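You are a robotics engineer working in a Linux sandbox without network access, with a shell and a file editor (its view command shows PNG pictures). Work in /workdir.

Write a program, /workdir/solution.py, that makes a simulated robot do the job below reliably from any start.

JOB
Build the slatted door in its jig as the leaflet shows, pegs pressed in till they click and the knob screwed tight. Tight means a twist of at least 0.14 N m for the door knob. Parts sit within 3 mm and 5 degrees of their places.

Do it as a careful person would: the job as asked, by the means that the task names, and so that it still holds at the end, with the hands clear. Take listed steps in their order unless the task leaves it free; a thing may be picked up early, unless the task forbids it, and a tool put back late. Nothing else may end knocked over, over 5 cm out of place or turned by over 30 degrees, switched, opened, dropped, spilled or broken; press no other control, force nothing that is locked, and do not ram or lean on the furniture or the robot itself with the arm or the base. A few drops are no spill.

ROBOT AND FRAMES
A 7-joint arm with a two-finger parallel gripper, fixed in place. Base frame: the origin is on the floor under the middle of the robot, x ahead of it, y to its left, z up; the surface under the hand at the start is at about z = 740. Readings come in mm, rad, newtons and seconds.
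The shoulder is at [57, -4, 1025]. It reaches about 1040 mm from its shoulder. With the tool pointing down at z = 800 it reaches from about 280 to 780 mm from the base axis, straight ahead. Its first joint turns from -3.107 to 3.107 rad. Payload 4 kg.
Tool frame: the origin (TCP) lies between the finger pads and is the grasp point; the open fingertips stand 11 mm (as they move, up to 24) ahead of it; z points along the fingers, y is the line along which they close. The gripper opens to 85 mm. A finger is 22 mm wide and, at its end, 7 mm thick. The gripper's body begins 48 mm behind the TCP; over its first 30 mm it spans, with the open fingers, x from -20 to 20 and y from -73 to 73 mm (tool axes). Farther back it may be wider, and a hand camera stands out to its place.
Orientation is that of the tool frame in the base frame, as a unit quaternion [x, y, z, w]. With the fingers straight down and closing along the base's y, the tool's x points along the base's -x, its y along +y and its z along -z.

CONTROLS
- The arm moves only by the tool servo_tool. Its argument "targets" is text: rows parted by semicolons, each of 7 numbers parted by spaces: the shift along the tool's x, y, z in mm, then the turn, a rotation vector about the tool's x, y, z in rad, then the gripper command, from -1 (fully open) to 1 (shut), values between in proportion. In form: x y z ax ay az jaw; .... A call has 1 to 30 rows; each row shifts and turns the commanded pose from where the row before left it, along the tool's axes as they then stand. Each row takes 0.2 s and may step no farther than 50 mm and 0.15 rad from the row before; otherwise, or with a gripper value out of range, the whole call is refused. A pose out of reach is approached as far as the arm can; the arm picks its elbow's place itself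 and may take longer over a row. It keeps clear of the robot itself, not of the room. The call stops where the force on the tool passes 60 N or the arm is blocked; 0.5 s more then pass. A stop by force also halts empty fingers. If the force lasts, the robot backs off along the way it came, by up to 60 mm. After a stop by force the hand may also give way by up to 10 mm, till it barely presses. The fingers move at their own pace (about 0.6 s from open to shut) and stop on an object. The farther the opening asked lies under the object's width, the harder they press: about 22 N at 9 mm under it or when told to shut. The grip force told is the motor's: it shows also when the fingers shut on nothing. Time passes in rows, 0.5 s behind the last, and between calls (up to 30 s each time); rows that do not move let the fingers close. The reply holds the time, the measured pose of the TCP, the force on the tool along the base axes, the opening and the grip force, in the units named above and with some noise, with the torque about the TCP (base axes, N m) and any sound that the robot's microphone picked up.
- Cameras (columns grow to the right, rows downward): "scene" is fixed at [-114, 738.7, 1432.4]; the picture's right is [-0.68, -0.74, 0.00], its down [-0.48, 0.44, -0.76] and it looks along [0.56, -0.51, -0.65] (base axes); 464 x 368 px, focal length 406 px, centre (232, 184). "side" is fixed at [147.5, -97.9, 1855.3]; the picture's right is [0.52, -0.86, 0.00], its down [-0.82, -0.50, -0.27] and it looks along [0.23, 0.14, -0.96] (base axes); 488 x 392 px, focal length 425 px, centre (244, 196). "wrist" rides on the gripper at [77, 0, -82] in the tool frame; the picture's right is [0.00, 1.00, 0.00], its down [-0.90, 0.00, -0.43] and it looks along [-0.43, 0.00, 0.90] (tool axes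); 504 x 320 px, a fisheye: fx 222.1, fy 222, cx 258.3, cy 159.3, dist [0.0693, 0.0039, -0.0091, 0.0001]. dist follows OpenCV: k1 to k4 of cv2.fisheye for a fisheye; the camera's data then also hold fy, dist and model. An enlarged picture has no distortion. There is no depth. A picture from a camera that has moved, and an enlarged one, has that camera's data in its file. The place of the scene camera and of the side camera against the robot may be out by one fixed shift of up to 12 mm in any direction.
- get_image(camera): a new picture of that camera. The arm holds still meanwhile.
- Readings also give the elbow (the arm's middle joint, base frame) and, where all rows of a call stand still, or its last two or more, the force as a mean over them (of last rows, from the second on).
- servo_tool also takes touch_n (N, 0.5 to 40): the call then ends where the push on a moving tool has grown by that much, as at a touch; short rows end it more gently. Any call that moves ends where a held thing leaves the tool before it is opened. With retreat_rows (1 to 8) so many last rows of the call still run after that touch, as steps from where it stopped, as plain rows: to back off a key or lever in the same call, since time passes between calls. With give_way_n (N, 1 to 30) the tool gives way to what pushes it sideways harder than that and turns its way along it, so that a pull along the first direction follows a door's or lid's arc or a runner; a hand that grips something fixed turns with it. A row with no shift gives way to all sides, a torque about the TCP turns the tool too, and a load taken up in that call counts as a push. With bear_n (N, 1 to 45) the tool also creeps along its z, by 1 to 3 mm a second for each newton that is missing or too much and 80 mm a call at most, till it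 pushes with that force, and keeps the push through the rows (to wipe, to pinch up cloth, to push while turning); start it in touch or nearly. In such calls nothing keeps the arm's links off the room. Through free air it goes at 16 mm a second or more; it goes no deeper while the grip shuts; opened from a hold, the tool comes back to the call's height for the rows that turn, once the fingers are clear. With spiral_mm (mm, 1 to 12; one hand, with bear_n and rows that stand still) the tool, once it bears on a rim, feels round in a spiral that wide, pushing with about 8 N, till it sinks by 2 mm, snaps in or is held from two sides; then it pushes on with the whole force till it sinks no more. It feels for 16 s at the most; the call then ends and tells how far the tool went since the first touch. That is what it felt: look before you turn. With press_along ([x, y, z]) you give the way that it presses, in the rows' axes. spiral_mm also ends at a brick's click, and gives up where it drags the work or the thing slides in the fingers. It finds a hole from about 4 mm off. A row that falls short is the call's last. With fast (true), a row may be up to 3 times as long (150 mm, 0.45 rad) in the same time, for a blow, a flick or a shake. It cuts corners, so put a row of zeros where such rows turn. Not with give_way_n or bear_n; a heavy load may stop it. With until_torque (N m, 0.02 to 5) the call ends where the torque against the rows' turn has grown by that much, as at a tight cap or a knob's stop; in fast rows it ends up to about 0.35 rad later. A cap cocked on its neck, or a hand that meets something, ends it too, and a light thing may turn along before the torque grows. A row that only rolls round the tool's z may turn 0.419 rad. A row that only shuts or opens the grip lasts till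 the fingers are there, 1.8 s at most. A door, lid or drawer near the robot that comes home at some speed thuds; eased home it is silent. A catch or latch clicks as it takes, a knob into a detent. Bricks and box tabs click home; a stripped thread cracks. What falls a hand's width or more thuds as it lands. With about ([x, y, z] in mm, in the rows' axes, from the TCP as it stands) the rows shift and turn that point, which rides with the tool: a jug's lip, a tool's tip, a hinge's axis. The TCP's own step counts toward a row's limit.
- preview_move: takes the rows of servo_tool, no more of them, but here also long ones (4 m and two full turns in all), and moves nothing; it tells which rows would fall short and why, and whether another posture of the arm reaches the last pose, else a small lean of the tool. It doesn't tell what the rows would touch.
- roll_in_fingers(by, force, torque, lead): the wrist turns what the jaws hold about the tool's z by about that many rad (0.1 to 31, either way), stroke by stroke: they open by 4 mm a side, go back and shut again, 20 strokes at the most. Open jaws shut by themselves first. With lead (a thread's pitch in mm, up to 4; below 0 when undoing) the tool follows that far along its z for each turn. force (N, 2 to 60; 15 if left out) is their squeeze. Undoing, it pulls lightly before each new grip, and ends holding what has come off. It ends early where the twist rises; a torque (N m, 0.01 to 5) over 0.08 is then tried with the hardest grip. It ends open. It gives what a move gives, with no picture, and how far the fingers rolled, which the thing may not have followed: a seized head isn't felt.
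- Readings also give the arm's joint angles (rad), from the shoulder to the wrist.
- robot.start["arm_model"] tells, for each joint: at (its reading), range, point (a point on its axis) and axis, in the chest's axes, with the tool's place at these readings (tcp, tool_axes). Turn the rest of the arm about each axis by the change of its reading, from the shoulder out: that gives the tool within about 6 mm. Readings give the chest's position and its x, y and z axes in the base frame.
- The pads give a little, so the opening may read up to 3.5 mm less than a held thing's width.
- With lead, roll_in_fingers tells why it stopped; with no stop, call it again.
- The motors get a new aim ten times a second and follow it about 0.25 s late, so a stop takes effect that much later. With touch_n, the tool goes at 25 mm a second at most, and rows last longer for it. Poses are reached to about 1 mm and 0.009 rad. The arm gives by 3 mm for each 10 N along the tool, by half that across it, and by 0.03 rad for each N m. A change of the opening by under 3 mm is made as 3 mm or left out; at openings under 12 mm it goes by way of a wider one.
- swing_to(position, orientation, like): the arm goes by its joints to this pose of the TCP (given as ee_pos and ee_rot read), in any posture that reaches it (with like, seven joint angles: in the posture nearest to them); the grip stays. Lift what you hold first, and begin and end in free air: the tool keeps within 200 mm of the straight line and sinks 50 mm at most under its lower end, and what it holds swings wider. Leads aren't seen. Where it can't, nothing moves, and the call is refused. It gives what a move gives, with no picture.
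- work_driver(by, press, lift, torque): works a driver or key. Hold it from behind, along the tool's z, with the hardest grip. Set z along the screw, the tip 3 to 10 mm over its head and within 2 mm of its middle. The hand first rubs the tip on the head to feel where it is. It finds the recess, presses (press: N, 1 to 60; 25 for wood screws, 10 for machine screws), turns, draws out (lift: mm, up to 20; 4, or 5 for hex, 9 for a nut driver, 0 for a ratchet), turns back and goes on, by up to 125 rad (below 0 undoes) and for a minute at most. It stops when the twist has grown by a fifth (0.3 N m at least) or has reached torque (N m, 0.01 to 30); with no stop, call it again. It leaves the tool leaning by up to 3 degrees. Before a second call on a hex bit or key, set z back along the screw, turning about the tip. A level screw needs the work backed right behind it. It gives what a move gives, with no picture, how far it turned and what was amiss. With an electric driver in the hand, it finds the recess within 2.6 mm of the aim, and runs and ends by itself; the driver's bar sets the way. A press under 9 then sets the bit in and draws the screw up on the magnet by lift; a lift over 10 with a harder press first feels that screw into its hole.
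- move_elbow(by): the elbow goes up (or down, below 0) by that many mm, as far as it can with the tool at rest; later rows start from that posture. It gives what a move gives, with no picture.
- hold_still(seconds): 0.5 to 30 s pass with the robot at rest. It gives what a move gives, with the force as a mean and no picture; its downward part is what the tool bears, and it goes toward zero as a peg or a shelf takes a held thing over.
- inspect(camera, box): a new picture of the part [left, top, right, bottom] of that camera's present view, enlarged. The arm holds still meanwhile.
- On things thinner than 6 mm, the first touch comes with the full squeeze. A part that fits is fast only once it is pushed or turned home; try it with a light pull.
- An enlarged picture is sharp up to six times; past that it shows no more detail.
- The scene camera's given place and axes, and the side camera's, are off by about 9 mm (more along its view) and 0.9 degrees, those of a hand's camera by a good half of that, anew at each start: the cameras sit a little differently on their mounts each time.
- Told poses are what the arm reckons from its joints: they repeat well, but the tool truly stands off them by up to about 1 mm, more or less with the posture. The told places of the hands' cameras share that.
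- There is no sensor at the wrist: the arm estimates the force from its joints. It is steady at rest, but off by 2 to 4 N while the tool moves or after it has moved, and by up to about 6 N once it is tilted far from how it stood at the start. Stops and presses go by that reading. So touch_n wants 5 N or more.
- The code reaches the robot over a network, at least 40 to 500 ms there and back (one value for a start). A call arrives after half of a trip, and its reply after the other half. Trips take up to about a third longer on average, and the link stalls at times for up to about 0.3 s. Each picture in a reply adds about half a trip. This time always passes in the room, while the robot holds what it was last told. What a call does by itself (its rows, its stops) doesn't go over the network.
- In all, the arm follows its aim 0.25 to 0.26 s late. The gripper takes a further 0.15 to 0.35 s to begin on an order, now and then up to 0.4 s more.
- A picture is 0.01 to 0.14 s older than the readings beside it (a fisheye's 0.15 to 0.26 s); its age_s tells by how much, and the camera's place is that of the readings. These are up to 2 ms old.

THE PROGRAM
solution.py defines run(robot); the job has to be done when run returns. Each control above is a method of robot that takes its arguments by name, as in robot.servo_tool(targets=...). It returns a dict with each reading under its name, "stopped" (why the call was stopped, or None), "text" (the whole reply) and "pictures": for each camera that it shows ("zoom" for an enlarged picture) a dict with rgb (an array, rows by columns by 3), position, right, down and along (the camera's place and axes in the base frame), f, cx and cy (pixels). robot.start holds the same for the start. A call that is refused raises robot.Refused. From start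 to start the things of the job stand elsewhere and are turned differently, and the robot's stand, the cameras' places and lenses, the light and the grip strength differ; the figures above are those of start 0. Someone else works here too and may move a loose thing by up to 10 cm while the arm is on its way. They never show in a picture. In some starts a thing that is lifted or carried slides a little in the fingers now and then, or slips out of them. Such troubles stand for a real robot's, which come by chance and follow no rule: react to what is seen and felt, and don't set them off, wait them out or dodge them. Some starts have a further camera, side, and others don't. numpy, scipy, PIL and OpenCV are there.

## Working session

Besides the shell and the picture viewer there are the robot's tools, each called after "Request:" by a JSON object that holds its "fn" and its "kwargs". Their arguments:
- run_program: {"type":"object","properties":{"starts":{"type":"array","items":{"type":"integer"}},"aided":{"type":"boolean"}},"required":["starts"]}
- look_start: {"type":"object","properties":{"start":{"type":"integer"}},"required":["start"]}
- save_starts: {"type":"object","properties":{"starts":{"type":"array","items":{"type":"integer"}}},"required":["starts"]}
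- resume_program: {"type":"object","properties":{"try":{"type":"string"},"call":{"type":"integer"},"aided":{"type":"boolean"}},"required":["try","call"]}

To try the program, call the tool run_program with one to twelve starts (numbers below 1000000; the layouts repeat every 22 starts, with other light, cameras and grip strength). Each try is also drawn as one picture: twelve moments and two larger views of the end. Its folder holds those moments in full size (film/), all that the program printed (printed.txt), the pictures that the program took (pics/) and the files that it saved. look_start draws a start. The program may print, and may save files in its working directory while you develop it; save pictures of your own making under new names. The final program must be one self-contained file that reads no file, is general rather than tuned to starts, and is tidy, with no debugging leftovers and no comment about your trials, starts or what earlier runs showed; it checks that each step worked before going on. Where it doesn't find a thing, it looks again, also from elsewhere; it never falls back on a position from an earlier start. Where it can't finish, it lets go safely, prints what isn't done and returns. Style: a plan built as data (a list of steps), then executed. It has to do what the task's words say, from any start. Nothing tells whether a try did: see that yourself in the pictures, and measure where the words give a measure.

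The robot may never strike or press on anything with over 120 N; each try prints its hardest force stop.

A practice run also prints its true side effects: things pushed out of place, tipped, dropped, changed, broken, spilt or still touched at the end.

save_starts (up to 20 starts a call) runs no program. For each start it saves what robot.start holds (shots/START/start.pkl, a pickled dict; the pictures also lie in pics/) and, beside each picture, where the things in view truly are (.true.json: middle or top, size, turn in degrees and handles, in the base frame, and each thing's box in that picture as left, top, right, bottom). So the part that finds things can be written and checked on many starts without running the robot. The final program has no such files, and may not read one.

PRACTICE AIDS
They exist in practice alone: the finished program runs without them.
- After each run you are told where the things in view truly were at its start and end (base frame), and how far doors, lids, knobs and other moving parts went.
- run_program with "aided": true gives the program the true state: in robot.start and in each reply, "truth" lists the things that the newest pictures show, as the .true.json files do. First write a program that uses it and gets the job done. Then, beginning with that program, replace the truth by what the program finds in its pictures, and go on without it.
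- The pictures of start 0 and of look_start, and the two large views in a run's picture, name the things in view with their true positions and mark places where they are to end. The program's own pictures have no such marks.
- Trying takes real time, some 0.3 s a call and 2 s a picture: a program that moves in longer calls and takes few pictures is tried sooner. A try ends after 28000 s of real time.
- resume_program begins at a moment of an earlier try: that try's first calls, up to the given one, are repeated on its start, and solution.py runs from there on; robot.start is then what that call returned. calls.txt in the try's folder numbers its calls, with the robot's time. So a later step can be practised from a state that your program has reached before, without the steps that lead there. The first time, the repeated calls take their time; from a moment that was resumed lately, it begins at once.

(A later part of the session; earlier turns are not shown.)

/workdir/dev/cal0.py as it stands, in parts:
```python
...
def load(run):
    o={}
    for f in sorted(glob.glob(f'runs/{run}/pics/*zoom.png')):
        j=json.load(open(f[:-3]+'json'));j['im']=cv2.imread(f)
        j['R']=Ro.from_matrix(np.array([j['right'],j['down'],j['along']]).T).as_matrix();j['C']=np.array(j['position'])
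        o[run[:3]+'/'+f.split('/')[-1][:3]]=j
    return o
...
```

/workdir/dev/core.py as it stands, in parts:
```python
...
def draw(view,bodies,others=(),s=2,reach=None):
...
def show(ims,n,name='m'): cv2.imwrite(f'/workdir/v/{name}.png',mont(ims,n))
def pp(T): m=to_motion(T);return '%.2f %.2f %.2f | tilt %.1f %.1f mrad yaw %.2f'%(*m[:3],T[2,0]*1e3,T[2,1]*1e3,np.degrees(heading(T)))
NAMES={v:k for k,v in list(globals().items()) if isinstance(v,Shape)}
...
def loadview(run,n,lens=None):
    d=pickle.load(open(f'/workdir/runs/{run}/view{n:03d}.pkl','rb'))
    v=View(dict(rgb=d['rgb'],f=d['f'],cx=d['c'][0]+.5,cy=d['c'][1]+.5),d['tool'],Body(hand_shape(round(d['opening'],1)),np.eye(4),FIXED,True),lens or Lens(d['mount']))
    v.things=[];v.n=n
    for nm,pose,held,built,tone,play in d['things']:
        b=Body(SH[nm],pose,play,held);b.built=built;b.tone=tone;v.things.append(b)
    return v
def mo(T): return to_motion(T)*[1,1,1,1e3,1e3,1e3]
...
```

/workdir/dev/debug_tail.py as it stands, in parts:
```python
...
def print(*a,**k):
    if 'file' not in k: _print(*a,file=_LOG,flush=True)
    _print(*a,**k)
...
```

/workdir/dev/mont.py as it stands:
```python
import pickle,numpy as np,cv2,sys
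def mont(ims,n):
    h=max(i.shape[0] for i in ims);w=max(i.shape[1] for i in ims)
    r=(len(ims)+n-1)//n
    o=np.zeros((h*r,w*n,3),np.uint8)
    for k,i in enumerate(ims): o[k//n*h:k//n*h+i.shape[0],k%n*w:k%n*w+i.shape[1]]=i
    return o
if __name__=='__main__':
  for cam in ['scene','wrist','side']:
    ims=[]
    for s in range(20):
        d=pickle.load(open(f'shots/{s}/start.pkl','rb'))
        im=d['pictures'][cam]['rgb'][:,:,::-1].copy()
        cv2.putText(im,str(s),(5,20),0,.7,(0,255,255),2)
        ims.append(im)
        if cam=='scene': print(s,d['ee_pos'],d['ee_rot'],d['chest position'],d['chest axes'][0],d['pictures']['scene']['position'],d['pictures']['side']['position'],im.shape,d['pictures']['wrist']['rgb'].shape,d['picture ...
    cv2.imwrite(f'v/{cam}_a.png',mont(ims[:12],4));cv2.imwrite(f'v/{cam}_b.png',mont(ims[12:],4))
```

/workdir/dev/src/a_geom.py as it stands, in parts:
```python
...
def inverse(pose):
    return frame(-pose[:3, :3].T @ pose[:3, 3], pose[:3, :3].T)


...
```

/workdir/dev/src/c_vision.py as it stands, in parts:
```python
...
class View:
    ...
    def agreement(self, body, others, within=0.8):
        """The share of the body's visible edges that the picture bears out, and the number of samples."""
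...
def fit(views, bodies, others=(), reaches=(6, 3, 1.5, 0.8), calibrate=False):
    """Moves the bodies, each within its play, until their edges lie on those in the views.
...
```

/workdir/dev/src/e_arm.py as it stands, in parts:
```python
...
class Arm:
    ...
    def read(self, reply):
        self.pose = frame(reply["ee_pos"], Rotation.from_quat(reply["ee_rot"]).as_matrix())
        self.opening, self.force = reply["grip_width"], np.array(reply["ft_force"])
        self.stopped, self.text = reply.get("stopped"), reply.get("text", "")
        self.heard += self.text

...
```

Request:
{"fn": "run_program", "kwargs": {"starts": [0,1,6]}}

```text
start 0: the program ran to its end; ended at 300 s after 143 calls; force stops 0; side effects: none; picture: runs/013_start0/film.png
truly, at the start (base frame, mm): knob stile middle [430.0, 265.0, 761.0], turned -3.0 degrees; hinge stile middle [410.0, 340.0, 760.0], turned -2.0 degrees; narrow door rail middle [359.0, 413.0, 755.0], turned -91.0 degrees; wide door rail middle [374.0, 535.0, 755.0], turned -118.0 degrees; door slat middle [630.0, -135.0, 762.0], turned -92.0 degrees; door slat middle [630.0, -170.0, 762.0], turned -92.0 degrees; door slat middle [631.0, -205.0, 762.0], turned -89.0 degrees; door slat middle [632.0, -240.0, 762.0], turned -89.0 degrees; door slat middle [632.0, -275.0, 762.0], turned -89.0 degrees; door slat middle [633.0, -310.0, 762.0], turned -89.0 degrees; door slat middle [633.0, -345.0, 762.0], turned -90.0 degrees; cover strip middle [335.0, -232.0, 745.0], turned -86.0 degrees; cover strip middle [407.0, -256.0, 745.0], turned -84.0 degrees; walnut peg middle [706.0, 504.0, 747.0], turned 60.0 degrees; walnut peg middle [683.0, 550.0, 747.0], turned -8.0 degrees; walnut peg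 middle [648.0, 373.0, 747.0], turned -135.0 degrees
truly, at the end (base frame, mm): knob stile middle [346.0, 46.0, 773.0], turned -90.0 degrees; hinge stile middle [523.0, 45.0, 772.0], turned -90.0 degrees; narrow door rail middle [433.0, 167.0, 767.0], turned -90.0 degrees; wide door rail middle [432.0, -70.0, 767.0], turned 90.0 degrees; door slat middle [630.0, -135.0, 762.0], turned -92.0 degrees; door slat middle [630.0, -170.0, 762.0], turned -92.0 degrees; door slat middle [631.0, -205.0, 762.0], turned -89.0 degrees; door slat middle [632.0, -240.0, 762.0], turned -89.0 degrees; door slat middle [632.0, -275.0, 762.0], turned -89.0 degrees; door slat middle [633.0, -310.0, 762.0], turned -89.0 degrees; door slat middle [633.0, -345.0, 762.0], turned -90.0 degrees; cover strip middle [335.0, -232.0, 745.0], turned -86.0 degrees; cover strip middle [407.0, -256.0, 745.0], turned -84.0 degrees; walnut peg middle [346.0, 167.0, 774.0], turned 12.0 degrees; walnut peg middle [683.0, 550.0, 747.0], turned -8.0 degrees; walnut peg middle [648.0, 373.0, 747.0], turned -135.0 degrees
peg 3: no such part can be reached
peg 3: no such part can be reached
peg 3: no such part can be reached
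peg 3: no such part can be reached
peg 3: no such part can be reached
peg 3: no such part can be reached
GAVE UP peg 3 it did not work in several attempts
END call 143 t 299.5 real 350

start 1: the program ran to its end; ended at 474 s after 282 calls; force stops 0; side effects: lv peg2 is still touched; picture: runs/013_start1/film.png
truly, at the start (base frame, mm): knob stile middle [437.0, 93.0, 760.0], turned 178.0 degrees; hinge stile middle [411.0, 203.0, 760.0], turned 0.0 degrees; narrow door rail middle [362.0, 292.0, 755.0], turned -102.0 degrees; wide door rail middle [381.0, 409.0, 755.0], turned -79.0 degrees; door slat middle [497.0, -341.0, 762.0], turned -141.0 degrees; door slat middle [505.0, -375.0, 762.0], turned -141.0 degrees; door slat middle [512.0, -409.0, 762.0], turned -138.0 degrees; door slat middle [520.0, -444.0, 762.0], turned -138.0 degrees; door slat middle [528.0, -478.0, 762.0], turned -138.0 degrees; door slat middle [536.0, -512.0, 762.0], turned -138.0 degrees; door slat middle [543.0, -546.0, 762.0], turned -140.0 degrees; cover strip middle [360.0, -400.0, 745.0], turned -110.0 degrees; cover strip middle [260.0, -349.0, 745.0], turned 73.0 degrees; walnut peg middle [594.0, 186.0, 747.0], turned 136.0 degrees; walnut peg middle [593.0, 221.0, 747.0], turned 135.0 degrees; walnut peg middle [652.0, 389.0, 747.0], turned 157.0 degrees
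truly, at the end (base frame, mm): knob stile middle [346.0, -105.0, 772.0], turned -90.0 degrees; hinge stile middle [523.0, -105.0, 772.0], turned -90.0 degrees; narrow door rail middle [433.0, 16.0, 767.0], turned -90.0 degrees; wide door rail middle [432.0, -221.0, 767.0], turned -90.0 degrees; door slat middle [497.0, -341.0, 762.0], turned -141.0 degrees; door slat middle [505.0, -375.0, 762.0], turned -141.0 degrees; door slat middle [512.0, -409.0, 762.0], turned -138.0 degrees; door slat middle [520.0, -444.0, 762.0], turned -138.0 degrees; door slat middle [528.0, -478.0, 762.0], turned -138.0 degrees; door slat middle [536.0, -512.0, 762.0], turned -138.0 degrees; door slat middle [543.0, -546.0, 762.0], turned -140.0 degrees; cover strip middle [360.0, -400.0, 745.0], turned -110.0 degrees; cover strip middle [260.0, -349.0, 745.0], turned 73.0 degrees; walnut peg middle [594.0, 186.0, 747.0], turned 136.0 degrees; walnut peg middle [593.0, 221.0, 747.0], turned 135.0 degrees; walnut peg middle [521.0, 13.0, 840.0], turned -49.0 degrees
peg 2: the part does not go in
peg 2: the part does not go in
peg 2: the part does not go in
peg 2: the part does not go in
peg 2: the part does not go in
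peg 2: the part does not go in
GAVE UP peg 2 it did not work in several attempts
END call 282 t 473.4 real 728

start 6: the program ran to its end; ended at 383 s after 187 calls; force stops 0; side effects: none; picture: runs/013_start6/film.png
truly, at the start (base frame, mm): knob stile middle [403.0, 231.0, 761.0], turned -2.0 degrees; hinge stile middle [423.0, 301.0, 760.0], turned 0.0 degrees; narrow door rail middle [376.0, 363.0, 755.0], turned -91.0 degrees; wide door rail middle [460.0, 555.0, 755.0], turned -89.0 degrees; door slat middle [529.0, -208.0, 762.0], turned -180.0 degrees; door slat middle [525.0, -243.0, 762.0], turned -180.0 degrees; door slat middle [521.0, -278.0, 762.0], turned -180.0 degrees; door slat middle [517.0, -313.0, 762.0], turned -180.0 degrees; door slat middle [513.0, -347.0, 762.0], turned -180.0 degrees; door slat middle [509.0, -382.0, 762.0], turned -180.0 degrees; door slat middle [505.0, -417.0, 762.0], turned -180.0 degrees; cover strip middle [331.0, -289.0, 745.0], turned -105.0 degrees; cover strip middle [532.0, -486.0, 745.0], turned 180.0 degrees; walnut peg middle [428.0, 463.0, 747.0], turned 149.0 degrees; walnut peg middle [662.0, 389.0, 747.0], turned -96.0 degrees; walnut peg middle [313.0, 512.0, 747.0], turned -105.0 degrees
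truly, at the end (base frame, mm): knob stile middle [346.0, -5.0, 773.0], turned -90.0 degrees; hinge stile middle [523.0, -4.0, 772.0], turned -90.0 degrees; narrow door rail middle [433.0, 116.0, 767.0], turned -90.0 degrees; wide door rail middle [434.0, -121.0, 767.0], turned 90.0 degrees; door slat middle [529.0, -208.0, 762.0], turned -180.0 degrees; door slat middle [525.0, -243.0, 762.0], turned -180.0 degrees; door slat middle [521.0, -278.0, 762.0], turned -180.0 degrees; door slat middle [517.0, -313.0, 762.0], turned -180.0 degrees; door slat middle [513.0, -347.0, 762.0], turned -180.0 degrees; door slat middle [509.0, -382.0, 762.0], turned -180.0 degrees; door slat middle [505.0, -417.0, 762.0], turned -180.0 degrees; cover strip middle [331.0, -289.0, 745.0], turned -105.0 degrees; cover strip middle [532.0, -486.0, 745.0], turned 180.0 degrees; walnut peg middle [521.0, 117.0, 774.0], turned -78.0 degrees; walnut peg middle [521.0, -120.0, 774.0], turned -75.0 degrees; walnut peg middle [347.0, 116.0, 774.0], turned -10.0 degrees
peg 3: the arm stopped short (stopped in row 19: the held thing left the tool; the commanded pose is now the measured one)
peg 4: no such part can be reached
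peg 4: no such part can be reached
peg 4: no such part can be reached
peg 4: no such part can be reached
peg 4: no such part can be reached
peg 4: no such part can be reached
GAVE UP peg 4 it did not work in several attempts
END call 187 t 382.6 real 465
```

```bash
cd /workdir; grep -v found runs/013_start0/log.txt | cut -c1-200; echo; grep -v found runs/013_start1/log.txt | sed -n '/STEP 4/,$p' | cut -c1-200 | head -50
```

```text
   survey 22 431.54 44.94 751.80 t 0.0 0.0 y -89.94
   STEP 0 the knob stile call 14 t 25.1 real 75
   spot KNOB_STILE 6 0.95/290 [1.1 0.7 0.2 | 0 1 -1]
   choice 9.0 [7 0 0] stance [453.25   0.63 776.79   0.     0.     2.47] q [ 0.63  0.71  0.    1.83 -0.    0.61 -0.67]
   [63.9] [426.9, 265.3, 803.8] 58.0 mean force: [0.69, 0.87, 1.92]
   [67.8] [427.3, 265.1, 776.4] 43.9 mean force: [0.9, 0.62, 2.31]
   gripped 43.9 err [0.0 0.4 0.7 | -0 1 0] [1.  0.5 2.2]
   held 7 [0.95 0.88] [0.2 0.1 -0.4 | 1 1 -1]
   door 7 drift [-0.1 -1.3 0.2 | 1 -1 -1] JIG 0.69/84 [-0.  0. -0.]
   down [0.3 2.3 7.9] [-0.2 0.6 0.3 | -1 2 0] None
   held 8 [1.   0.92] [-0.0 -0.0 -0.0 | 0 3 -0]
   proud 0.4 short 0
   [82.4] [346.4, 47.3, 788.4] 51.6 mean force: [1.05, 1.36, 1.25]
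   [85.8] [346.2, 47.1, 830.6] 85.2 mean force: [-0.64, 0.99, 0.0]
   door 9 drift [-0.9 -1.4 -0.4 | -0 -1 -0] JIG 0.91/160 [-0.  0.  0.]
   check 9 0.93/297 [-0.5 1.6 0.1 | -0 2 1]
   check 9 0.93/297 [-0.5 1.7 0.1 | 0 2 1]
   misfit 1.9
   STEP 1 the hinge stile call 29 t 85.8 real 123
   spot HINGE_STILE 10 0.96/262 [2.3 0.6 0.2 | 0 -0 -1]
   choice 11.6 [7 0 0] stance [484.74   0.77 776.84  -0.    -0.     5.47] q [0.77 0.75 0.   1.71 0.   0.68 2.33]
   [97.6] [408.1, 337.6, 804.0] 58.3 mean force: [0.31, 1.25, 1.31]
   [101.5] [408.1, 337.3, 776.8] 43.9 mean force: [0.78, 0.28, 1.2]
   gripped 43.9 err [0.1 0.1 0.4 | -2 -4 1] [0.9 0.3 0.8]
   held 11 [1.03 0.95] [0.0 0.0 -0.5 | 0 3 -2]
   door 11 drift [-0.3 1.1 -0.5 | -0 0 -0] JIG 0.94/42 [-0.  0. -0.] KNOB 0.71/136 [ 0.59 -0.67  0.03]
   down [-0.8 -0.5  4.6] [-0.6 0.5 -0.0 | -2 2 -2] None
   held 12 [1.01 0.93] [0.0 0.0 -0.1 | -0 -1 0]
   proud 0.2 short 0
   [115.7] [520.3, 47.3, 788.8] 51.6 mean force: [0.07, -0.3, 1.79]
   [118.9] [519.6, 47.3, 831.6] 85.2 mean force: [0.43, -0.45, -0.77]
   door 13 drift [-0.1 1.3 -0.8 | -0 -0 -0] JIG 0.98/134 [0. 0. 0.] KNOB 0.64/137 [ 0.13 -0.39  0.01]
   check 13 0.94/269 [-0.2 1.7 0.6 | -2 -0 -1]
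   check 13 0.94/269 [-0.2 1.7 0.6 | -2 -0 -1]
   misfit 1.9
   STEP 2 the narrow rail call 45 t 118.9 real 157
   spot NARROW_RAIL 14 0.99/212 [-1.0 -0.6 0.3 | -0 -1 0]
   choice 11.1 [7.   3.14 0.  ] stance [510.81   0.94 779.07   0.13   0.09   2.19] q [ 0.87  0.85  0.    1.49 -0.16  0.91 -0.78]
   [125.4] [360.0, 413.4, 806.1] 54.4 mean force: [0.77, 0.69, 1.78]
   [128.8] [359.7, 413.7, 779.7] 40.0 mean force: [0.99, 0.25, 0.97]
   gripped 40.0 err [-0.4 -0.3 -0.2 | 1 2 -5] [1.  0.3 0.9]
   held 15 [1.   0.92] [0.7 0.0 0.3 | 1 -2 3]
   door 15 drift [-0.0 -0.3 -0.3 | -0 -1 0] JIG 1.00/48 [-0.  0.  0.] KNOB 0.84/206 [0.62 0.16 0.02] HING 0.99/54 [-0.3  -0.14 -0.01]
   down [2.3 1.1 5.2] [0.8 0.5 0.4 | -0 -1 0] None
   held 16 [1.06 0.98] [0.0 -0.0 0.0 | -0 -2 -0]
   proud 0.4 short 0
   [142.6] [433.5, 166.7, 791.8] 48.4 mean force: [1.25, 0.28, 0.86]
   [145.9] [432.7, 166.1, 834.0] 85.2 mean force: [1.04, 0.54, -0.43]
   door 17 drift [-0.0 -0.2 -0.1 | 0 -0 -0] JIG 1.00/65 [-0.  0.  0.] KNOB 0.85/232 [ 0.47 -0.25  0.02] HING 0.98/73 [ 0.91 -0.01 -0.01]
   check 17 0.97/211 [0.5 0.5 0.1 | -2 6 0]
   check 17 0.97/211 [0.6 0.6 0.1 | -1 6 0]
   misfit 1.2
   STEP 3 the wide rail call 60 t 145.9 real 186
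   spot WIDE_RAIL 18 0.99/220 [0.9 0.5 -0.0 | -0 -0 -1]
   choice 11.1 [7 0 0] stance [619.91   1.04 777.48  -0.16  -0.01   4.75] q [1.12 1.   0.   1.13 0.19 1.02 1.43]
   [154.2] [370.9, 536.5, 804.4] 64.3 mean force: [-0.2, 0.47, 1.0]
   [158.2] [371.7, 536.5, 777.6] 49.9 mean force: [0.15, -0.24, 1.6]
   gripped 49.9 err [0.0 0.6 -0.1 | 1 3 4] [0.  0.  1.5]
   held 19 [1.03 0.96] [-0.4 -0.0 -0.3 | -1 -4 -3]
   door 19 drift [-0.1 -0.6 0.0 | -0 -0 -0] KNOB 0.90/197 [-0.67 -0.11  0.  ] HING 0.98/58 [-0.2 -0.1 -0. ]
   down [0.8 0.8 7.2] [-0.5 -0.4 0.6 | 0 -0 -2] None
   held 20 [0.99 0.91] [0.0 0.0 0.0 | -0 -4 0]
   proud 1.0 short 0
   [175.9] [434.1, -70.0, 789.6] 58.3 mean force: [1.17, 0.9, 2.0]
   [179.1] [433.7, -70.8, 831.9] 85.2 mean force: [-0.11, 1.4, -0.44]
   door 21 drift [-0.0 -0.0 -0.5 | -1 1 -0] JIG 1.00/66 [0. 0. 0.] KNOB 0.84/234 [-1.34 -0.19  0.  ] HING 0.94/98 [-0.58  0.    0.01]
   check 21 0.92/217 [-0.4 -0.7 0.4 | 0 -6 -1]
   check 21 0.92/217 [-0.4 -0.8 0.4 | -0 -6 -1]
   misfit 1.5
   STEP 4 peg 1 call 75 t 179.1 real 220
   spot PEG 22 0.81/84 [0.3 0.6 -1.5 | -14 -0 -3]
   choice 11.3 [ 7.  0. 11.] stance [802.44   0.67 768.05  -0.3   -0.56   2.65] q [ 0.81  1.16  0.    1.01  0.73  0.55 -1.18]
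   [188.2] [687.4, 501.1, 792.4] 32.4 mean force: [1.58, -1.71, 1.37]
   [191.4] [687.0, 501.1, 768.3] 17.6 mean force: [1.06, -0.98, 1.31]
   gripped 17.6 err [0.1 -0.4 -0.1 | 1 2 5] [ 1.1 -1.   1.3]
   held 23 [0.81 0.76 0.73 0.77 0.76 0.42 0.2  0.74 0.77] [0.3 -0.4 0.3 | 0 -0 -0]
   door 24 drift [-0.2 -0.3 -0.3 | -1 -1 0] JIG 0.92/38 [-0. -0.  0.] KNOB 0.87/201 [ 1.26 -0.    0.05] NARR 0.90/112 [ 0.15 -0.19 -0.06]
   down [0.1 2.1 5.6] [0.4 0.2 12.7 | -2 1 4] None
   held 25 [0.77 0.89] [-3.5 0.2 3.2 | 0 59 -0]
   proud 13.1 short 11
   [204.0] [362.4, 166.4, 809.6] 25.6 mean force: [0.31, 2.46, 3.18]
   door 26 drift [0.3 -0.6 -0.0 | 0 1 0] JIG 1.00/103 [-0.  0. -0.] KNOB 0.83/264 [ 0.01 -0.44 -0.01] NARR 0.94/125 [-0.61 -0.13  0.02]
   [214.4] [345.7, 167.0, 815.7] 0.0 heard: snap
   press [-4.8 -2.1 33.9] [ 0.56  0.21 -2.75] None
   [218.2] [345.6, 166.2, 853.8] 85.2 mean force: [0.15, 0.35, -0.51]
   door 27 drift [0.4 -0.5 0.2 | 1 1 0] JIG 1.00/108 [-0.  0. -0.] KNOB 0.80/267 [ 0.05 -0.08 -0.01] NARR 0.96/119 [-0.19 -0.05  0.02]
   check 27 0.54/34 [0.2 0.3 -0.4 | 0 -2 0]
   check 27 0.54/34 [0.3 0.3 -0.3 | 0 -2 1]
   misfit 0.6
   STEP 5 peg 2 call 95 t 218.2 real 264
   spot PEG 28 0.87/78 [-0.2 -1.6 1.2 | 0 -0 0]
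   choice 7.2 [7 0 0] stance [654.28   0.58 766.28  -0.     0.     4.14] q [0.58 1.09 0.   0.95 0.   1.1  1.  ]
   [225.3] [606.4, 360.1, 790.7] 32.4 mean force: [1.66, 0.31, 1.2]
   [228.4] [606.3, 360.2, 766.4] 17.6 mean force: [0.94, -0.07, 1.28]
   gripped 17.6 err [-0.2 0.2 -0.1 | 6 3 -2] [ 1.1 -0.1  1.2]
   stage [436.43 272.77 747.76] None
   stage [439.53 265.6  747.76] 8.528450938002386
   stage [429.16 275.65 747.76] 8.383235607372619
   stage [436.65 258.33 747.76] 9.485044897836413
   [240.6] [429.6, 265.5, 765.3] 26.4 mean force: [1.24, 0.21, 3.01]
   spot PEG 29 1.00/42 [0.7 -0.5 -1.7 | 12 -0 2]
   choice 11.5 [ 7.    1.57 11.  ] stance [453.25   0.64 766.12  -0.79  -0.14   4.89] q [1.12 0.95 0.   1.78 0.96 0.99 0.48]
   [250.8] [424.0, 270.0, 790.9] 32.4 mean force: [1.46, 1.05, 0.76]
   [253.9] [423.8, 269.3, 766.1] 17.6 mean force: [1.07, 0.47, 0.65]
   gripped 17.6 err [0.2 -0.7 0.5 | 0 -0 -0] [0.9 0.4 0.4]
   held 30 [1.06 0.56] [-0.5 0.0 -0.5 | 0 0 0]
   door 31 drift [0.1 1.2 -0.3 | -1 0 0] JIG 1.00/77 [-0.  0.  0.] KNOB 0.80/79 [ 0.07  0.05 -0.  ] HING 0.79/17 [ 0.55 -0.36  0.  ] NARR 0.94/125 [-0.11 -0.25 -0.  ]
   down [ 0.4 -1.4  6. ] [0.0 0.0 12.4 | 2 -9 -2] None
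   held 32 [1.07 0.69] [0.2 -0.0 -0.3 | 0 -0 0]
   proud 12.8 short 11
   [266.6] [519.4, 151.1, 808.4] 25.6 mean force: [0.45, -1.21, 3.41]
   door 33 drift [0.2 1.0 -0.6 | -1 -0 0] JIG 0.44/140 [-0.  0.  0.] KNOB 0.86/193 [ 0.19 -0.24  0.01] HING 0.91/38 [ 0.43 -0.49  0.01] NARR 0.86/172 [-0.11 -0.1  -0.  ]
   [276.3] [519.2, 166.2, 816.1] 0.0 heard: snap
   press [-5.2 -1.5 28.9] [-0.19  0.23 -1.94] None
   [280.0] [518.7, 165.7, 851.9] 85.2 mean force: [0.15, 0.8, -1.01]
   door 34 drift [0.9 1.4 -0.3 | -1 1 -0] JIG 0.70/181 [-0.  0. -0.] KNOB 0.85/139 [ 0.53 -0.25  0.01] HING 0.96/171 [ 0.55 -0.5  -0.  ] NARR 0.93/175 [ 0.07 -0.6   0.  ]
   check 34 0.89/34 [1.2 0.5 -1.1 | 3 8 2]
   check 34 0.88/35 [1.2 0.8 -0.8 | 3 7 4]
   misfit 1.8
   STEP 6 peg 3 call 125 t 280.0 real 335
peg 3: no such part can be reached
   [281.4] [518.7, 165.7, 851.9] 85.2 mean force: [0.16, 0.8, -1.03]
   [282.4] [518.7, 165.7, 851.9] 85.2 mean force: [0.17, 0.81, -1.02]
peg 3: no such part can be reached
   [284.6] [518.6, 165.7, 860.0] 85.2 mean force: [0.57, 1.02, -0.7]
   [285.6] [518.7, 165.7, 860.2] 85.2 mean force: [0.55, 1.01, -0.69]
   [286.7] [518.6, 165.7, 860.1] 85.2 mean force: [0.53, 1.01, -0.7]
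peg 3: no such part can be reached
   [287.8] [518.6, 165.7, 860.1] 85.2 mean force: [0.52, 1.0, -0.7]
   [288.7] [518.6, 165.7, 860.1] 85.2 mean force: [0.5, 1.0, -0.71]
   [289.9] [518.6, 165.7, 860.1] 85.2 mean force: [0.48, 1.04, -0.71]
peg 3: no such part can be reached
   [291.0] [518.6, 165.7, 860.1] 85.2 mean force: [0.48, 1.05, -0.7]
   [291.9] [518.6, 165.7, 860.1] 85.2 mean force: [0.46, 1.05, -0.69]
   [293.1] [518.6, 165.7, 860.1] 85.2 mean force: [0.46, 1.04, -0.68]
peg 3: no such part can be reached
   [294.1] [518.6, 165.7, 860.1] 85.2 mean force: [0.46, 1.03, -0.69]
   [295.1] [518.6, 165.7, 860.1] 85.2 mean force: [0.49, 1.02, -0.69]
   [296.3] [518.6, 165.7, 860.1] 85.2 mean force: [0.49, 1.03, -0.7]
peg 3: no such part can be reached
   [297.4] [518.6, 165.7, 860.1] 85.2 mean force: [0.49, 1.05, -0.7]
   [298.3] [518.6, 165.7, 860.1] 85.2 mean force: [0.49, 1.06, -0.71]
   [299.5] [518.6, 165.7, 860.1] 85.2 mean force: [0.47, 1.05, -0.72]
GAVE UP peg 3 it did not work in several attempts
END call 143 t 299.5 real 350

   STEP 4 peg 1 call 74 t 177.5 real 217
   spot PEG 22 0.76/84 [0.2 0.1 -0.5 | -46 -0 -8]
   choice 10.6 [ 7.    1.05 11.  ] stance [418.91   0.33 768.68   0.47  -0.09   4.53] q [-0.01  0.76  0.    1.97 -0.82  0.67  2.44]
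   [184.7] [455.8, 137.4, 792.9] 32.5 mean force: [-1.09, -0.82, 0.93]
   [188.1] [456.2, 136.7, 768.6] 17.6 mean force: [-0.82, -0.23, 0.25]
   gripped 17.6 err [-0.4 0.3 0.0 | -7 4 0] [-0.8 -0.4  0.2]
   held 23 [0.86 0.83] [0.5 0.1 -0.4 | -0 1 0]
   door 24 drift [-0.1 -0.0 -0.2 | -0 0 1] KNOB 0.78/116 [ 0.12 -0.29  0.03] NARR 0.77/109 [ 0.42 -0.01 -0.02]
   down [-0.8 -0.4  4.3] [0.3 0.0 11.7 | 3 4 1] None
   held 25 [0.95 0.84] [-0.2 -0.0 0.2 | 0 -0 0]
   proud 11.8 short 11
   [203.4] [354.7, 0.2, 808.0] 26.3 mean force: [-0.66, -0.43, 1.41]
   door 26 drift [0.1 0.2 0.0 | -1 0 1] JIG 1.00/94 [-0. -0.  0.] KNOB 0.90/165 [ 0.68  0.45 -0.  ] HING 0.58/43 [0.11 0.07 0.  ] NARR 0.87/131 [-0.47  0.19 -0.01]
   [214.7] [345.2, 15.9, 815.9] 0.0 heard: snap | stopped in row 26: TOUCH
   press [-1.   1.3  2. ] [ 0.11  0.94 -2.11] stopped in row 26: the force on the tool
   [218.5] [345.4, 14.1, 852.4] 85.1 mean force: [-1.54, -0.82, -0.63]
   door 27 drift [-0.1 0.1 0.0 | -1 1 1] JIG 1.00/103 [-0. -0.  0.] KNOB 0.87/166 [0.01 0.1  0.  ] HING 0.57/42 [-0.02  0.08  0.  ] NARR 0.91/136 [-0.11 -0.01 -0.01]
   check 27 0.69/34 [-0.0 0.3 -1.0 | 1 0 1]
   check 27 0.69/34 [-0.0 0.3 -0.9 | 1 0 1]
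   misfit 1.0
   STEP 5 peg 2 call 94 t 218.5 real 261
   spot PEG 28 0.87/85 [-0.0 -0.5 -0.3 | 17 0 3]
   choice 11.5 [ 7.    1.05 11.  ] stance [702.4    0.55 766.62   0.77  -0.2    4.46] q [ 0.23  1.31  0.    0.77 -0.85  1.27  1.99]
   [230.4] [656.4, 369.3, 790.4] 32.5 mean force: [-0.12, -0.53, 0.9]
   [233.9] [657.7, 369.2, 766.6] 17.6 mean force: [-0.99, -1.09, 0.54]
   gripped 17.6 err [0.0 0.1 -0.1 | -4 0 6] [-1.1 -1.4  0.4]
   held 29 [0.92 0.93] [-2.2 0.0 2.9 | 0 149 -0]
   door 30 drift [-0.2 0.4 -0.1 | -1 0 1] JIG 0.52/54 [ 0. -0. -0.] KNOB 0.56/63 [-0.21 -0.02  0.01] HING 0.89/89 [-0.04 -0.37  0.02] NARR 0.84/201 [ 0.19  0.05 -0.01]
   [249.8] [529.8, -2.5, 812.3] 17.6 stopped in row 12: TOUCH
   down [-0.3  0.   0.6] [0.1 0.8 15.8 | 4 3 9] stopped in row 12: the force on the tool changed by as much 
   held 31 [0.97 0.89] [-0.2 -0.0 0.2 | 0 -0 -0]
   proud 15.9 short 11
   held 32 [0.99 0.93] [0.0 -0.0 -0.1 | 0 1 -0]
   door 33 drift [-0.6 0.1 -0.3 | -1 0 1] JIG 0.49/52 [ 0. -0. -0.] KNOB 0.61/71 [-0.54  0.    0.01] HING 0.91/69 [-0.03 -0.28  0.03] NARR 0.82/201 [ 0.05  0.12 -0.01]
   [258.9] [529.5, -2.3, 812.8] 17.6 stopped in row 11: TOUCH
   down [0.7 0.6 2.9] [-0.2 0.9 15.6 | -1 -4 -3] stopped in row 11: the force on the tool changed by as much 
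   held 34 [0.97 0.93] [-0.2 0.0 0.2 | 0 -0 -0]
   proud 15.7 short 11
   held 35 [0.99 0.91] [0.1 -0.0 -0.1 | 0 1 -0]
   door 36 drift [-0.6 0.2 -0.3 | -0 0 1] JIG 0.50/52 [ 0. -0. -0.] KNOB 0.63/71 [-0.24  0.04  0.  ] HING 0.93/67 [-0.04 -0.12  0.03] NARR 0.84/201 [ 0.08  0.17 -0.01]
   [267.9] [529.9, -2.3, 812.5] 17.6 stopped in row 12: TOUCH
   down [-0.1  0.2  2. ] [-0.1 0.8 15.6 | 3 4 1] stopped in row 12: the force on the tool changed by as much 
   held 37 [0.97 0.91] [-0.2 0.0 0.1 | 0 -0 -0]
   proud 15.6 short 11
   held 38 [0.99 0.91] [0.2 -0.0 -0.1 | 0 2 -0]
   door 39 drift [-0.6 0.4 -0.3 | -1 0 1] JIG 0.50/52 [ 0.  0. -0.] KNOB 0.63/70 [-0.14  0.    0.  ] HING 0.90/70 [-0.31 -0.42  0.03] NARR 0.85/197 [-0.43  0.18  0.01]
   [276.9] [529.0, -2.1, 812.6] 17.6 stopped in row 12: TOUCH
   down [0.2 0.7 2.7] [-0.3 0.8 15.5 | 1 2 -1] stopped in row 12: the force on the tool changed by as much 
   held 40 [0.96 0.89] [-0.2 0.0 0.2 | 0 -0 -0]
   proud 15.6 short 11
```

```bash
cd /workdir; grep -v 'found.*\(SLAT\|STRIP\)' runs/013_start6/log.txt | sed -n '/STEP 4/,$p' | cut -c1-200 | grep -v confirm
```

```text
   STEP 4 peg 1 call 75 t 184.5 real 220
   spot PEG 22 0.91/84 [-0.4 0.4 1.6 | 0 -0 0]
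   choice 11.1 [ 7.  0. 11.] stance [580.83   1.14 767.91  -0.55   0.33   1.04] q [ 1.37  1.29  0.    0.69  0.45  1.63 -2.42]
   [194.4] [301.3, 528.7, 791.5] 31.8 mean force: [-0.03, -0.81, 1.93]
   [197.8] [301.3, 528.9, 767.5] 17.8 mean force: [-1.42, -1.25, 1.2]
   gripped 17.8 err [-0.4 -0.4 0.0 | 2 1 0] [-1.2 -1.   1.3]
   held 23 [0.81 0.85] [1.8 -0.3 -0.8 | -0 184 -1]
   door 24 drift [-0.1 -0.3 -0.3 | -0 0 0] JIG 0.92/35 [-0.  0.  0.] KNOB 0.86/183 [ 0.72 -0.31  0.02] NARR 0.93/104 [ 0.38  0.61 -0.01]
   [208.4] [364.5, 115.4, 819.9] 17.8 stopped in row 8: TOUCH
   down [-1.9 -0.2  3.1] [0.3 -0.8 24.3 | -3 4 0] stopped in row 8: the force on the tool changed by as much a
   held 25 [0.81 0.9 ] [-2.7 0.0 2.6 | 1 -115 -1]
   proud 26.3 short 11
   held 26 [0.83 0.87] [-0.6 0.0 1.0 | 1 90 -1]
   door 27 drift [-0.4 -0.0 0.1 | -1 -1 0] JIG 0.92/35 [ 0. -0. -0.] KNOB 0.85/183 [ 0.06 -0.19  0.02] NARR 0.94/106 [-0.24  0.16 -0.02]
   [217.3] [368.1, 116.1, 810.3] 17.8 stopped in row 11: TOUCH
   down [-0.5 -0.1  2.6] [0.1 0.1 14.5 | -6 -0 1] stopped in row 11: the force on the tool changed by as much 
   held 28 [0.74 0.92] [-0.2 0.0 0.5 | 1 -122 -1]
   proud 16.3 short 11
   held 29 [0.71 0.88] [0.4 0.0 -0.8 | 1 124 -1]
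   door 30 drift [-0.3 0.1 -0.0 | -1 -1 -1] JIG 0.92/35 [-0.  0. -0.] KNOB 0.87/192 [0.34 0.1  0.03] NARR 0.98/108 [-0.52  0.03 -0.03]
   down [ 0.2 -1.2  8.9] [0.5 0.1 14.4 | 2 0 -1] None
   held 31 [0.85 0.91] [-0.6 -0.0 0.7 | 1 -102 -1]
   proud 16.0 short 11
   held 32 [0.71 0.9 ] [0.6 0.1 -1.1 | 0 118 -1]
   door 33 drift [-0.2 -0.1 -0.2 | -1 -0 -0] JIG 0.96/35 [-0.  0.  0.] KNOB 0.87/188 [0.27 0.08 0.01] NARR 0.92/107 [-0.21 -0.29 -0.01]
   down [-3.4  0.6  8.7] [0.2 0.2 14.0 | 0 4 -1] None
   held 34 [0.95 0.88] [-0.4 -0.0 -0.1 | 0 -2 -0]
   proud 14.4 short 11
   [237.2] [367.5, 116.0, 809.2] 26.3 mean force: [-2.93, 1.15, 0.56]
   door 35 drift [-0.2 -0.3 -0.2 | -0 0 1] JIG 1.00/90 [-0. -0.  0.] KNOB 0.86/253 [ 0.13  0.01 -0.02] NARR 1.00/104 [ 0.5  -0.05  0.01]
   [248.4] [344.5, 115.7, 816.0] 0.0 heard: snap | stopped in row 26: TOUCH
   press [-2.7 -1.5  5.5] [-1.58 -0.18 -2.03] stopped in row 26: the force on the tool
   [252.2] [346.9, 115.8, 852.6] 85.1 mean force: [0.2, -0.92, 0.66]
   door 36 drift [-0.1 -0.3 -0.1 | -0 0 1] JIG 1.00/104 [-0. -0.  0.] KNOB 0.86/255 [ 0.18  0.41 -0.03] NARR 0.98/111 [ 0.28 -0.06  0.02]
   check 36 0.95/36 [-0.1 0.3 0.0 | -0 -3 -1]
   check 36 0.95/36 [-0.1 0.3 -0.1 | -0 -3 -1]
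   misfit 0.4
   STEP 5 peg 2 call 116 t 252.2 real 311
   spot PEG 37 0.96/51 [0.0 -0.2 0.1 | -7 -0 -1]
   choice 11.5 [ 7.    1.57 11.  ] stance [577.67   0.87 766.89   0.61  -0.51   0.87] q [ 0.5   0.95  0.    1.78 -1.47  0.75 -0.59]
   [259.0] [431.6, 442.4, 791.7] 32.6 mean force: [-0.61, -2.6, -0.14]
   [262.4] [431.9, 441.9, 766.6] 17.8 mean force: [1.31, -2.1, 0.27]
   gripped 17.8 err [0.6 -0.3 -0.1 | -1 -2 3] [ 1.2 -2.2  0.2]
   held 38 [1.07 0.99] [-1.2 0.1 -0.4 | 0 0 0]
   door 39 drift [-0.2 0.2 -0.0 | -0 -0 0] JIG 1.00/70 [-0. -0. -0.] KNOB 0.66/34 [-0.21  0.32 -0.01] HING 0.86/14 [0.86 0.26 0.  ] NARR 1.00/101 [0.18 0.04 0.  ]
   down [-1.1 -3.1  2.9] [0.5 -0.1 11.6 | 5 2 -1] None
   held 40 [1.07 0.99] [0.1 -0.0 -0.1 | -0 0 0]
   proud 11.8 short 11
   [277.8] [521.5, 102.1, 808.3] 26.3 mean force: [-0.43, -2.3, -0.09]
   door 41 drift [0.4 0.6 -0.2 | -1 0 1] JIG 0.64/129 [-0.  0. -0.] KNOB 0.85/131 [ 0.26  0.08 -0.  ] HING 0.92/21 [ 0.53 -0.1   0.01] NARR 0.94/159 [ 0.08 -0.42  0.  ]
   [288.1] [520.7, 116.7, 816.0] 0.0 heard: snap
   press [-9.5 -2.7 28.2] [-0.74  0.42 -1.63] None
   [292.1] [520.9, 117.0, 852.3] 85.1 mean force: [0.32, -1.17, -0.87]
   door 42 drift [1.1 0.3 -0.2 | -1 1 0] JIG 0.80/166 [-0.  0. -0.] KNOB 0.83/90 [ 0.34 -0.09  0.  ] HING 0.99/139 [ 0.76 -0.06  0.02] NARR 0.96/165 [-0.02 -0.36 -0.  ]
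   check 42 1.00/34 [0.4 0.3 -0.8 | -2 -2 -2]
   check 42 1.00/36 [0.4 0.4 -0.8 | -2 -3 -2]
   misfit 1.0
   STEP 6 peg 3 call 136 t 292.1 real 365
   spot PEG 43 0.89/79 [-0.0 -0.8 0.2 | 3 0 1]
   choice 6.6 [7 0 0] stance [725.33   0.57 767.79   0.    -0.16   3.17] q [ 0.57  1.16  0.    0.8  -0.    1.02  0.03]
   [298.7] [669.2, 394.1, 791.6] 31.8 mean force: [-2.02, -1.59, 0.61]
   [302.3] [669.3, 393.8, 767.7] 17.8 mean force: [-0.38, -0.11, -0.72]
   gripped 17.8 err [0.1 0.3 0.1 | -1 1 -7] [-0.3  0.  -0.7]
   stage [315.49 361.91 747.76] 9.48485826075125
   [309.0] [328.4, 372.7, 801.2] 0.0 stopped in row 19: the held thing left the tool; the commanded pose is now the measured one
peg 3: the arm stopped short (stopped in row 19: the held thing left the tool; the commanded pose is now the measured one)
   [310.1] [328.4, 372.7, 801.3] 0.0 mean force: [-1.02, -0.12, 1.45]
   found PEG 0.87 375.50 369.84 749.63 t 984.8 -0.0 y 142.63
   search [44, 45] missing []
   spot PEG 46 1.00/51 [0.0 -0.6 0.5 | 11 -0 2]
   choice 11.5 [ 7.    1.57 11.  ] stance [487.48   0.85 766.87   0.8    0.07   1.66] q [ 0.43  1.05  0.    1.45 -0.74  1.21 -0.6 ]
   [328.0] [383.7, 364.8, 790.8] 31.8 mean force: [-1.37, -0.59, 0.41]
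   [331.6] [383.7, 364.9, 767.7] 17.8 mean force: [0.6, -0.46, -1.06]
   gripped 17.8 err [-0.5 -0.3 -0.5 | 2 3 1] [ 0.6 -0.5 -1.1]
   held 47 [1.02 0.53] [-0.4 -0.0 -0.1 | 0 0 -0]
   door 48 drift [-0.9 -0.2 -1.1 | -0 -1 -1] JIG 1.00/71 [-0.  0. -0.] KNOB 0.66/37 [ 0.37 -0.66  0.02] HING 0.73/27 [ 0.57 -0.05  0.  ] WIDE 0.98/98 [-0.2   0.44 -0.  ]
   down [-1.6 -0.2  5.1] [-0.1 0.3 12.0 | -0 0 -1] None
   held 49 [1.02 0.94] [0.0 -0.0 -0.1 | 0 0 -0]
   proud 12.1 short 11
   [346.0] [521.0, -104.6, 808.4] 26.3 mean force: [-0.97, -0.2, 2.46]
   door 50 drift [-0.4 -0.4 -0.1 | 0 -0 0] JIG 0.55/116 [ 0. -0. -0.] KNOB 0.88/120 [-1.64  0.66  0.01] HING 0.17/33 [-0.04  0.14  0.  ] WIDE 0.94/142 [-0.09  0.01 -0.01]
   [356.4] [521.3, -121.2, 816.0] 0.0 heard: snap
   press [-6.5  0.5 27.3] [ 0.21 -1.34 -1.5 ] None
   [360.2] [521.2, -120.6, 852.6] 84.7 mean force: [-0.84, 0.0, -0.21]
   door 51 drift [0.0 0.0 -0.7 | 0 -1 -0] JIG 0.78/163 [ 0. -0. -0.] KNOB 0.84/76 [-0.61  0.52 -0.  ] HING 0.75/166 [-1.97  0.15  0.05] WIDE 0.92/167 [-0.29 -0.37 -0.01]
   check 51 0.86/36 [0.1 -0.8 -0.5 | 1 3 -3]
   check 51 0.86/36 [0.1 -0.6 -0.2 | 1 4 -4]
   misfit 0.7
   STEP 7 peg 4 call 169 t 360.2 real 450
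peg 4: no such part can be reached
   [362.0] [521.2, -120.6, 852.6] 84.7 mean force: [-0.85, 0.02, -0.22]
   [363.1] [521.2, -120.6, 852.6] 84.7 mean force: [-0.85, 0.01, -0.23]
peg 4: no such part can be reached
   [365.6] [521.2, -120.9, 859.7] 84.7 mean force: [-1.53, -0.96, -0.71]
   [366.7] [521.2, -120.9, 859.8] 84.7 mean force: [-1.53, -0.96, -0.7]
peg 4: no such part can be reached
   [369.3] [521.2, -120.9, 859.8] 84.7 mean force: [-1.5, -0.98, -0.71]
   [370.4] [521.2, -120.9, 859.8] 84.7 mean force: [-1.52, -1.0, -0.72]
peg 4: no such part can be reached
   [372.9] [521.2, -120.9, 859.8] 84.7 mean force: [-1.51, -0.99, -0.74]
   [374.0] [521.2, -120.9, 859.8] 84.7 mean force: [-1.53, -1.02, -0.77]
peg 4: no such part can be reached
   [376.6] [521.0, -121.1, 860.9] 84.7 mean force: [-1.31, -0.97, -1.06]
   [377.6] [521.0, -121.0, 860.9] 84.7 mean force: [-1.32, -0.95, -1.07]
   [378.9] [521.0, -121.1, 860.9] 84.7 mean force: [-1.35, -0.97, -1.08]
peg 4: no such part can be reached
   [380.2] [521.0, -121.1, 860.9] 84.7 mean force: [-1.37, -0.97, -1.07]
   [381.4] [521.0, -121.1, 860.9] 84.7 mean force: [-1.36, -0.98, -1.1]
   [382.6] [521.0, -121.1, 860.9] 84.7 mean force: [-1.36, -1.0, -1.07]
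GAVE UP peg 4 it did not work in several attempts
END call 187 t 382.6 real 465
```

```bash
cd /workdir; python3 -c "
import json,glob
d=json.load(open('shots/0/pics/000_scene.true.json'))
for t in (d if isinstance(d,list) else d['things']):
    if 'slat' not in str(t.get('name')): print({k:v for k,v in t.items() if k!='box'})
" | cut -c1-250; cat > dev/w3.py <<'E'
exec(open('/workdir/dev/core.py').read())
ims=[]
for run,n in (('013_start0',33),('013_start0',9),('013_start0',13),('013_start6',50)):
    v=loadview(run,n);th=v.things;bs=[b for b in th if b.built]
    for b in bs: b.play=(3,3,1,.001,.001,.01)
    p0=[b.pose for b in bs]
    fit([v],bs,th,(4,2,1,.6))
    print(n,[(NAMES[b.shape],'%.2f/%d'%v.agreement(b,th),pp(b.pose)) for b in bs],mo(inverse(v.tool)@v.told))
    ims.append(draw(v,bs,th,s=1))
show(ims,2)
E
python3 dev/w3.py
```

```text
{'name': 'knob stile', 'centre': [430.0, 265.0, 761.0], 'size': [282.0, 44.0, 41.0], 'yaw': -3.0, 'tilt': 0, 'foot_top_z': [740.0, 781.0]}
{'name': 'hinge stile', 'centre': [410.0, 340.0, 760.0], 'size': [282.0, 50.0, 39.0], 'yaw': -2.0, 'tilt': 0, 'foot_top_z': [740.0, 779.0]}
{'name': 'narrow door rail', 'centre': [359.0, 413.0, 755.0], 'size': [40.0, 218.0, 30.0], 'yaw': -91.0, 'tilt': 0, 'foot_top_z': [740.0, 770.0]}
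{'name': 'wide door rail', 'centre': [374.0, 535.0, 755.0], 'size': [50.0, 218.0, 30.0], 'yaw': -118.0, 'tilt': 0, 'foot_top_z': [740.0, 770.0]}
{'name': 'cover strip', 'centre': [335.0, -232.0, 745.0], 'size': [190.0, 24.0, 10.0], 'yaw': -86.0, 'tilt': 0, 'foot_top_z': [740.0, 750.0]}
{'name': 'cover strip', 'centre': [407.0, -256.0, 745.0], 'size': [190.0, 24.0, 10.0], 'yaw': -84.0, 'tilt': 0, 'foot_top_z': [740.0, 750.0]}
{'name': 'walnut peg', 'centre': [706.0, 504.0, 747.0], 'size': [18.0, 18.0, 36.0], 'yaw': 60.0, 'tilt': 80, 'foot_top_z': [734.0, 761.0]}
{'name': 'walnut peg', 'centre': [683.0, 550.0, 747.0], 'size': [18.0, 18.0, 36.0], 'yaw': -8.0, 'tilt': 80, 'foot_top_z': [734.0, 761.0]}
{'name': 'walnut peg', 'centre': [648.0, 373.0, 747.0], 'size': [18.0, 18.0, 36.0], 'yaw': -135.0, 'tilt': 80, 'foot_top_z': [734.0, 761.0]}
33 [('WIDE_RAIL', '0.00/0', '432.04 -70.31 752.16 | tilt 6.1 0.1 mrad yaw 179.99'), ('NARROW_RAIL', '0.87/174', '432.13 166.02 752.30 | tilt -5.6 -1.3 mrad yaw -0.12'), ('JIG', '0.75/142', '433.08 46.43 751.51 | tilt 0.0 0.0 mrad yaw -89.83'), ('HINGE_STILE', '0.90/35', '519.65 44.10 752.68 | tilt 0.3 -2.2 mrad yaw -89.89'), ('KNOB_STILE', '0.87/193', '344.61 43.80 752.09 | tilt -1.6 -0.3 mrad yaw -90.23'), ('PEG', '0.00/0', '344.53 166.95 785.97 | tilt -3.9 -1.0 mrad yaw -0.01')] [ 0.03  0.1  -0.17  0.11 -0.16  0.09]
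9 [('JIG', '0.99/149', '432.89 46.60 751.89 | tilt -0.1 -0.1 mrad yaw -89.94')] [-0.07 -0.05 -0.03 -0.2  -0.21 -0.03]
13 [('JIG', '0.88/148', '433.01 44.04 752.01 | tilt 0.0 0.1 mrad yaw -89.94'), ('KNOB_STILE', '0.65/137', '345.61 43.95 751.98 | tilt -1.9 -0.0 mrad yaw -90.02')] [-0.07  0.06 -0.1  -0.07 -0.08 -0.07]
50 [('WIDE_RAIL', '0.95/159', '433.85 -120.36 751.43 | tilt 4.1 3.1 mrad yaw -179.70'), ('NARROW_RAIL', '0.00/0', '433.69 115.14 751.62 | tilt -2.5 -0.9 mrad yaw 0.21'), ('JIG', '0.66/128', '433.21 -5.81 751.66 | tilt -0.1 0.0 mrad yaw -89.88'), ('KNOB_STILE', '0.91/120', '346.64 -4.74 751.91 | tilt -0.9 1.4 mrad yaw -90.34'), ('HINGE_STILE', '0.79/30', '520.93 -3.87 751.88 | tilt -1.1 2.2 mrad yaw -89.93'), ('PEG', '0.00/0', '521.16 115.83 784.57 | tilt -0.2 -2.5 mrad yaw 0.12'), ('PEG', '0.00/0', '346.38 115.81 785.73 | tilt 0.3 -1.3 mrad yaw 0.23')] [-0.21 -0.08  0.05  0.25 -0.25 -0.04]
```

View /workdir/v/m.png

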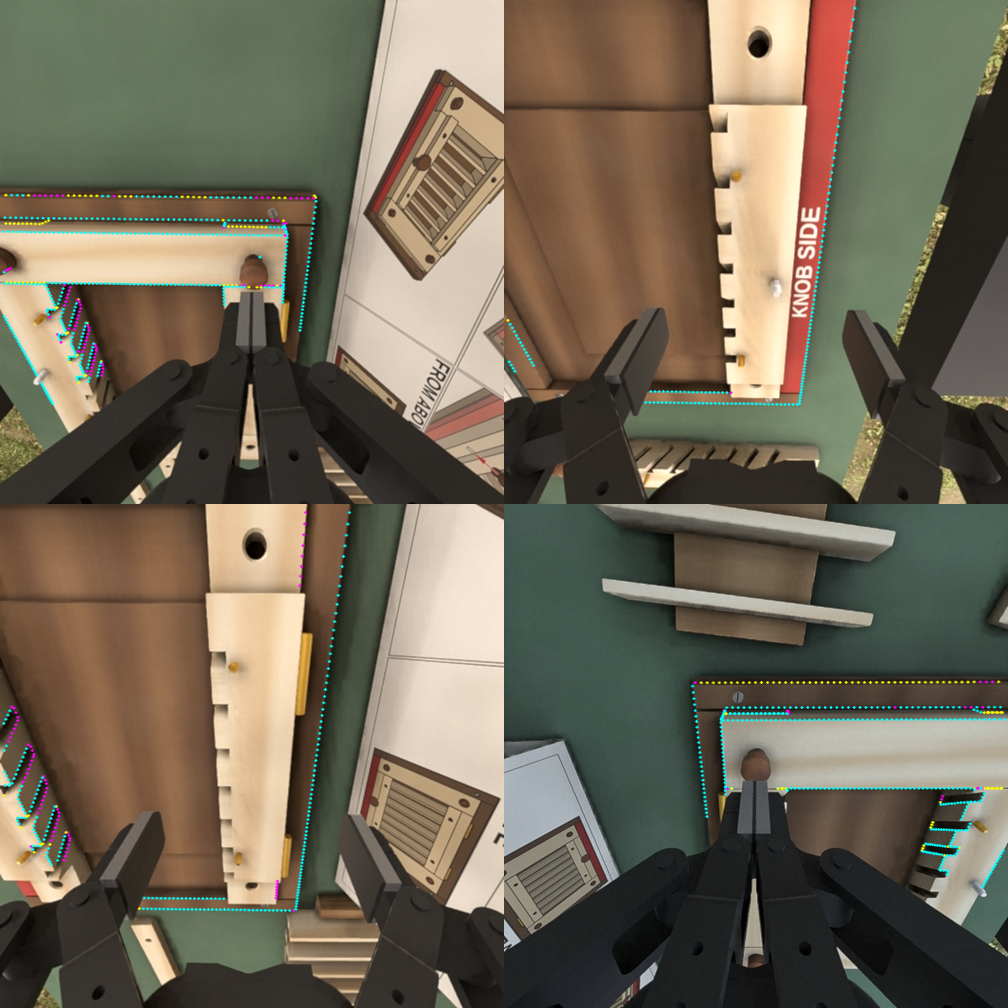

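```bash
cd /workdir; cat dev/dims.py | head -60
```

```text
exec(open('/workdir/dev/u2.py').read().split("if __name__")[0])
def faces(views,body,others=(),reach=1.5,sym=()):
    """regress the offsets of the body's faces, with a free pose per view"""
    E=body.shape.edges;keys={};rows=[]
    for vi,v in enumerate(views):
        sm=v.visible(body,others)
        if len(sm.points)<10: continue
        off,cl=v.match(body,sm,reach);P,ac,_,sc=v.edges(body.at(v.tool),sm);T=body.at(v.tool)
        for p,o,c,a,X,s,w in zip(sm.points,off,cl,ac,P,sc,sm.weight):
            e=E[np.argmin(((E[:,0]-p)**2).sum(1))]
            M=np.linalg.inv(np.array([e[2],e[3],e[1]]));al=a@T[:3,:3]
            r={}
            for k in (0,1):
                key=(tuple(e[2+k].round(2)+0),round(e[2+k]@p,1));r[keys.setdefault(key,len(keys))]=al@M[:,k]
            rows.append((vi,r,np.r_[a,np.cross(X-v.camera[:3,3],a)],o,c*w/((.8/s)**2+.09)))
    n=len(keys);A=np.zeros((len(rows),n+6*len(views)));y=np.array([r[3] for r in rows]);w0=np.array([r[4] for r in rows])
    for i,(vi,r,j,o,w) in enumerate(rows):
        for k,x in r.items():A[i,k]=x
        A[i,n+6*vi:n+6*vi+6]=j
    pri=np.r_[[3.]*n,[.3,.3,.3,.001,.001,.001]*len(views)]**-2;x=np.zeros(A.shape[1])
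    for it in range(12):
        w=w0/(1+((y-A@x)/max(.3,1.5-.2*it))**2)**2;H=A.T@(A*w[:,None])+np.diag(pri);x=np.linalg.solve(H,A.T@(w*y))
    sd=np.sqrt(np.diag(np.linalg.inv(H)))
    for k,i in sorted(keys.items()): print([float(a) for a in k[0]],k[1],'-> %.2f +- %.2f'%(k[1]+x[i],sd[i]))
def tri(obs):
    A=0;b=0
    for v,px in obs:
        d=unit(v.camera[:3,:3]@np.r_[(np.array(px)-v.centre)/v.focal,1]);M=np.eye(3)-np.outer(d,d);A=A+M;b=b+M@v.camera[:3,3]
    X=np.linalg.solve(A,b);return X,[np.linalg.norm(v.pixels(X)-px).round(1) for v,px in obs]
```

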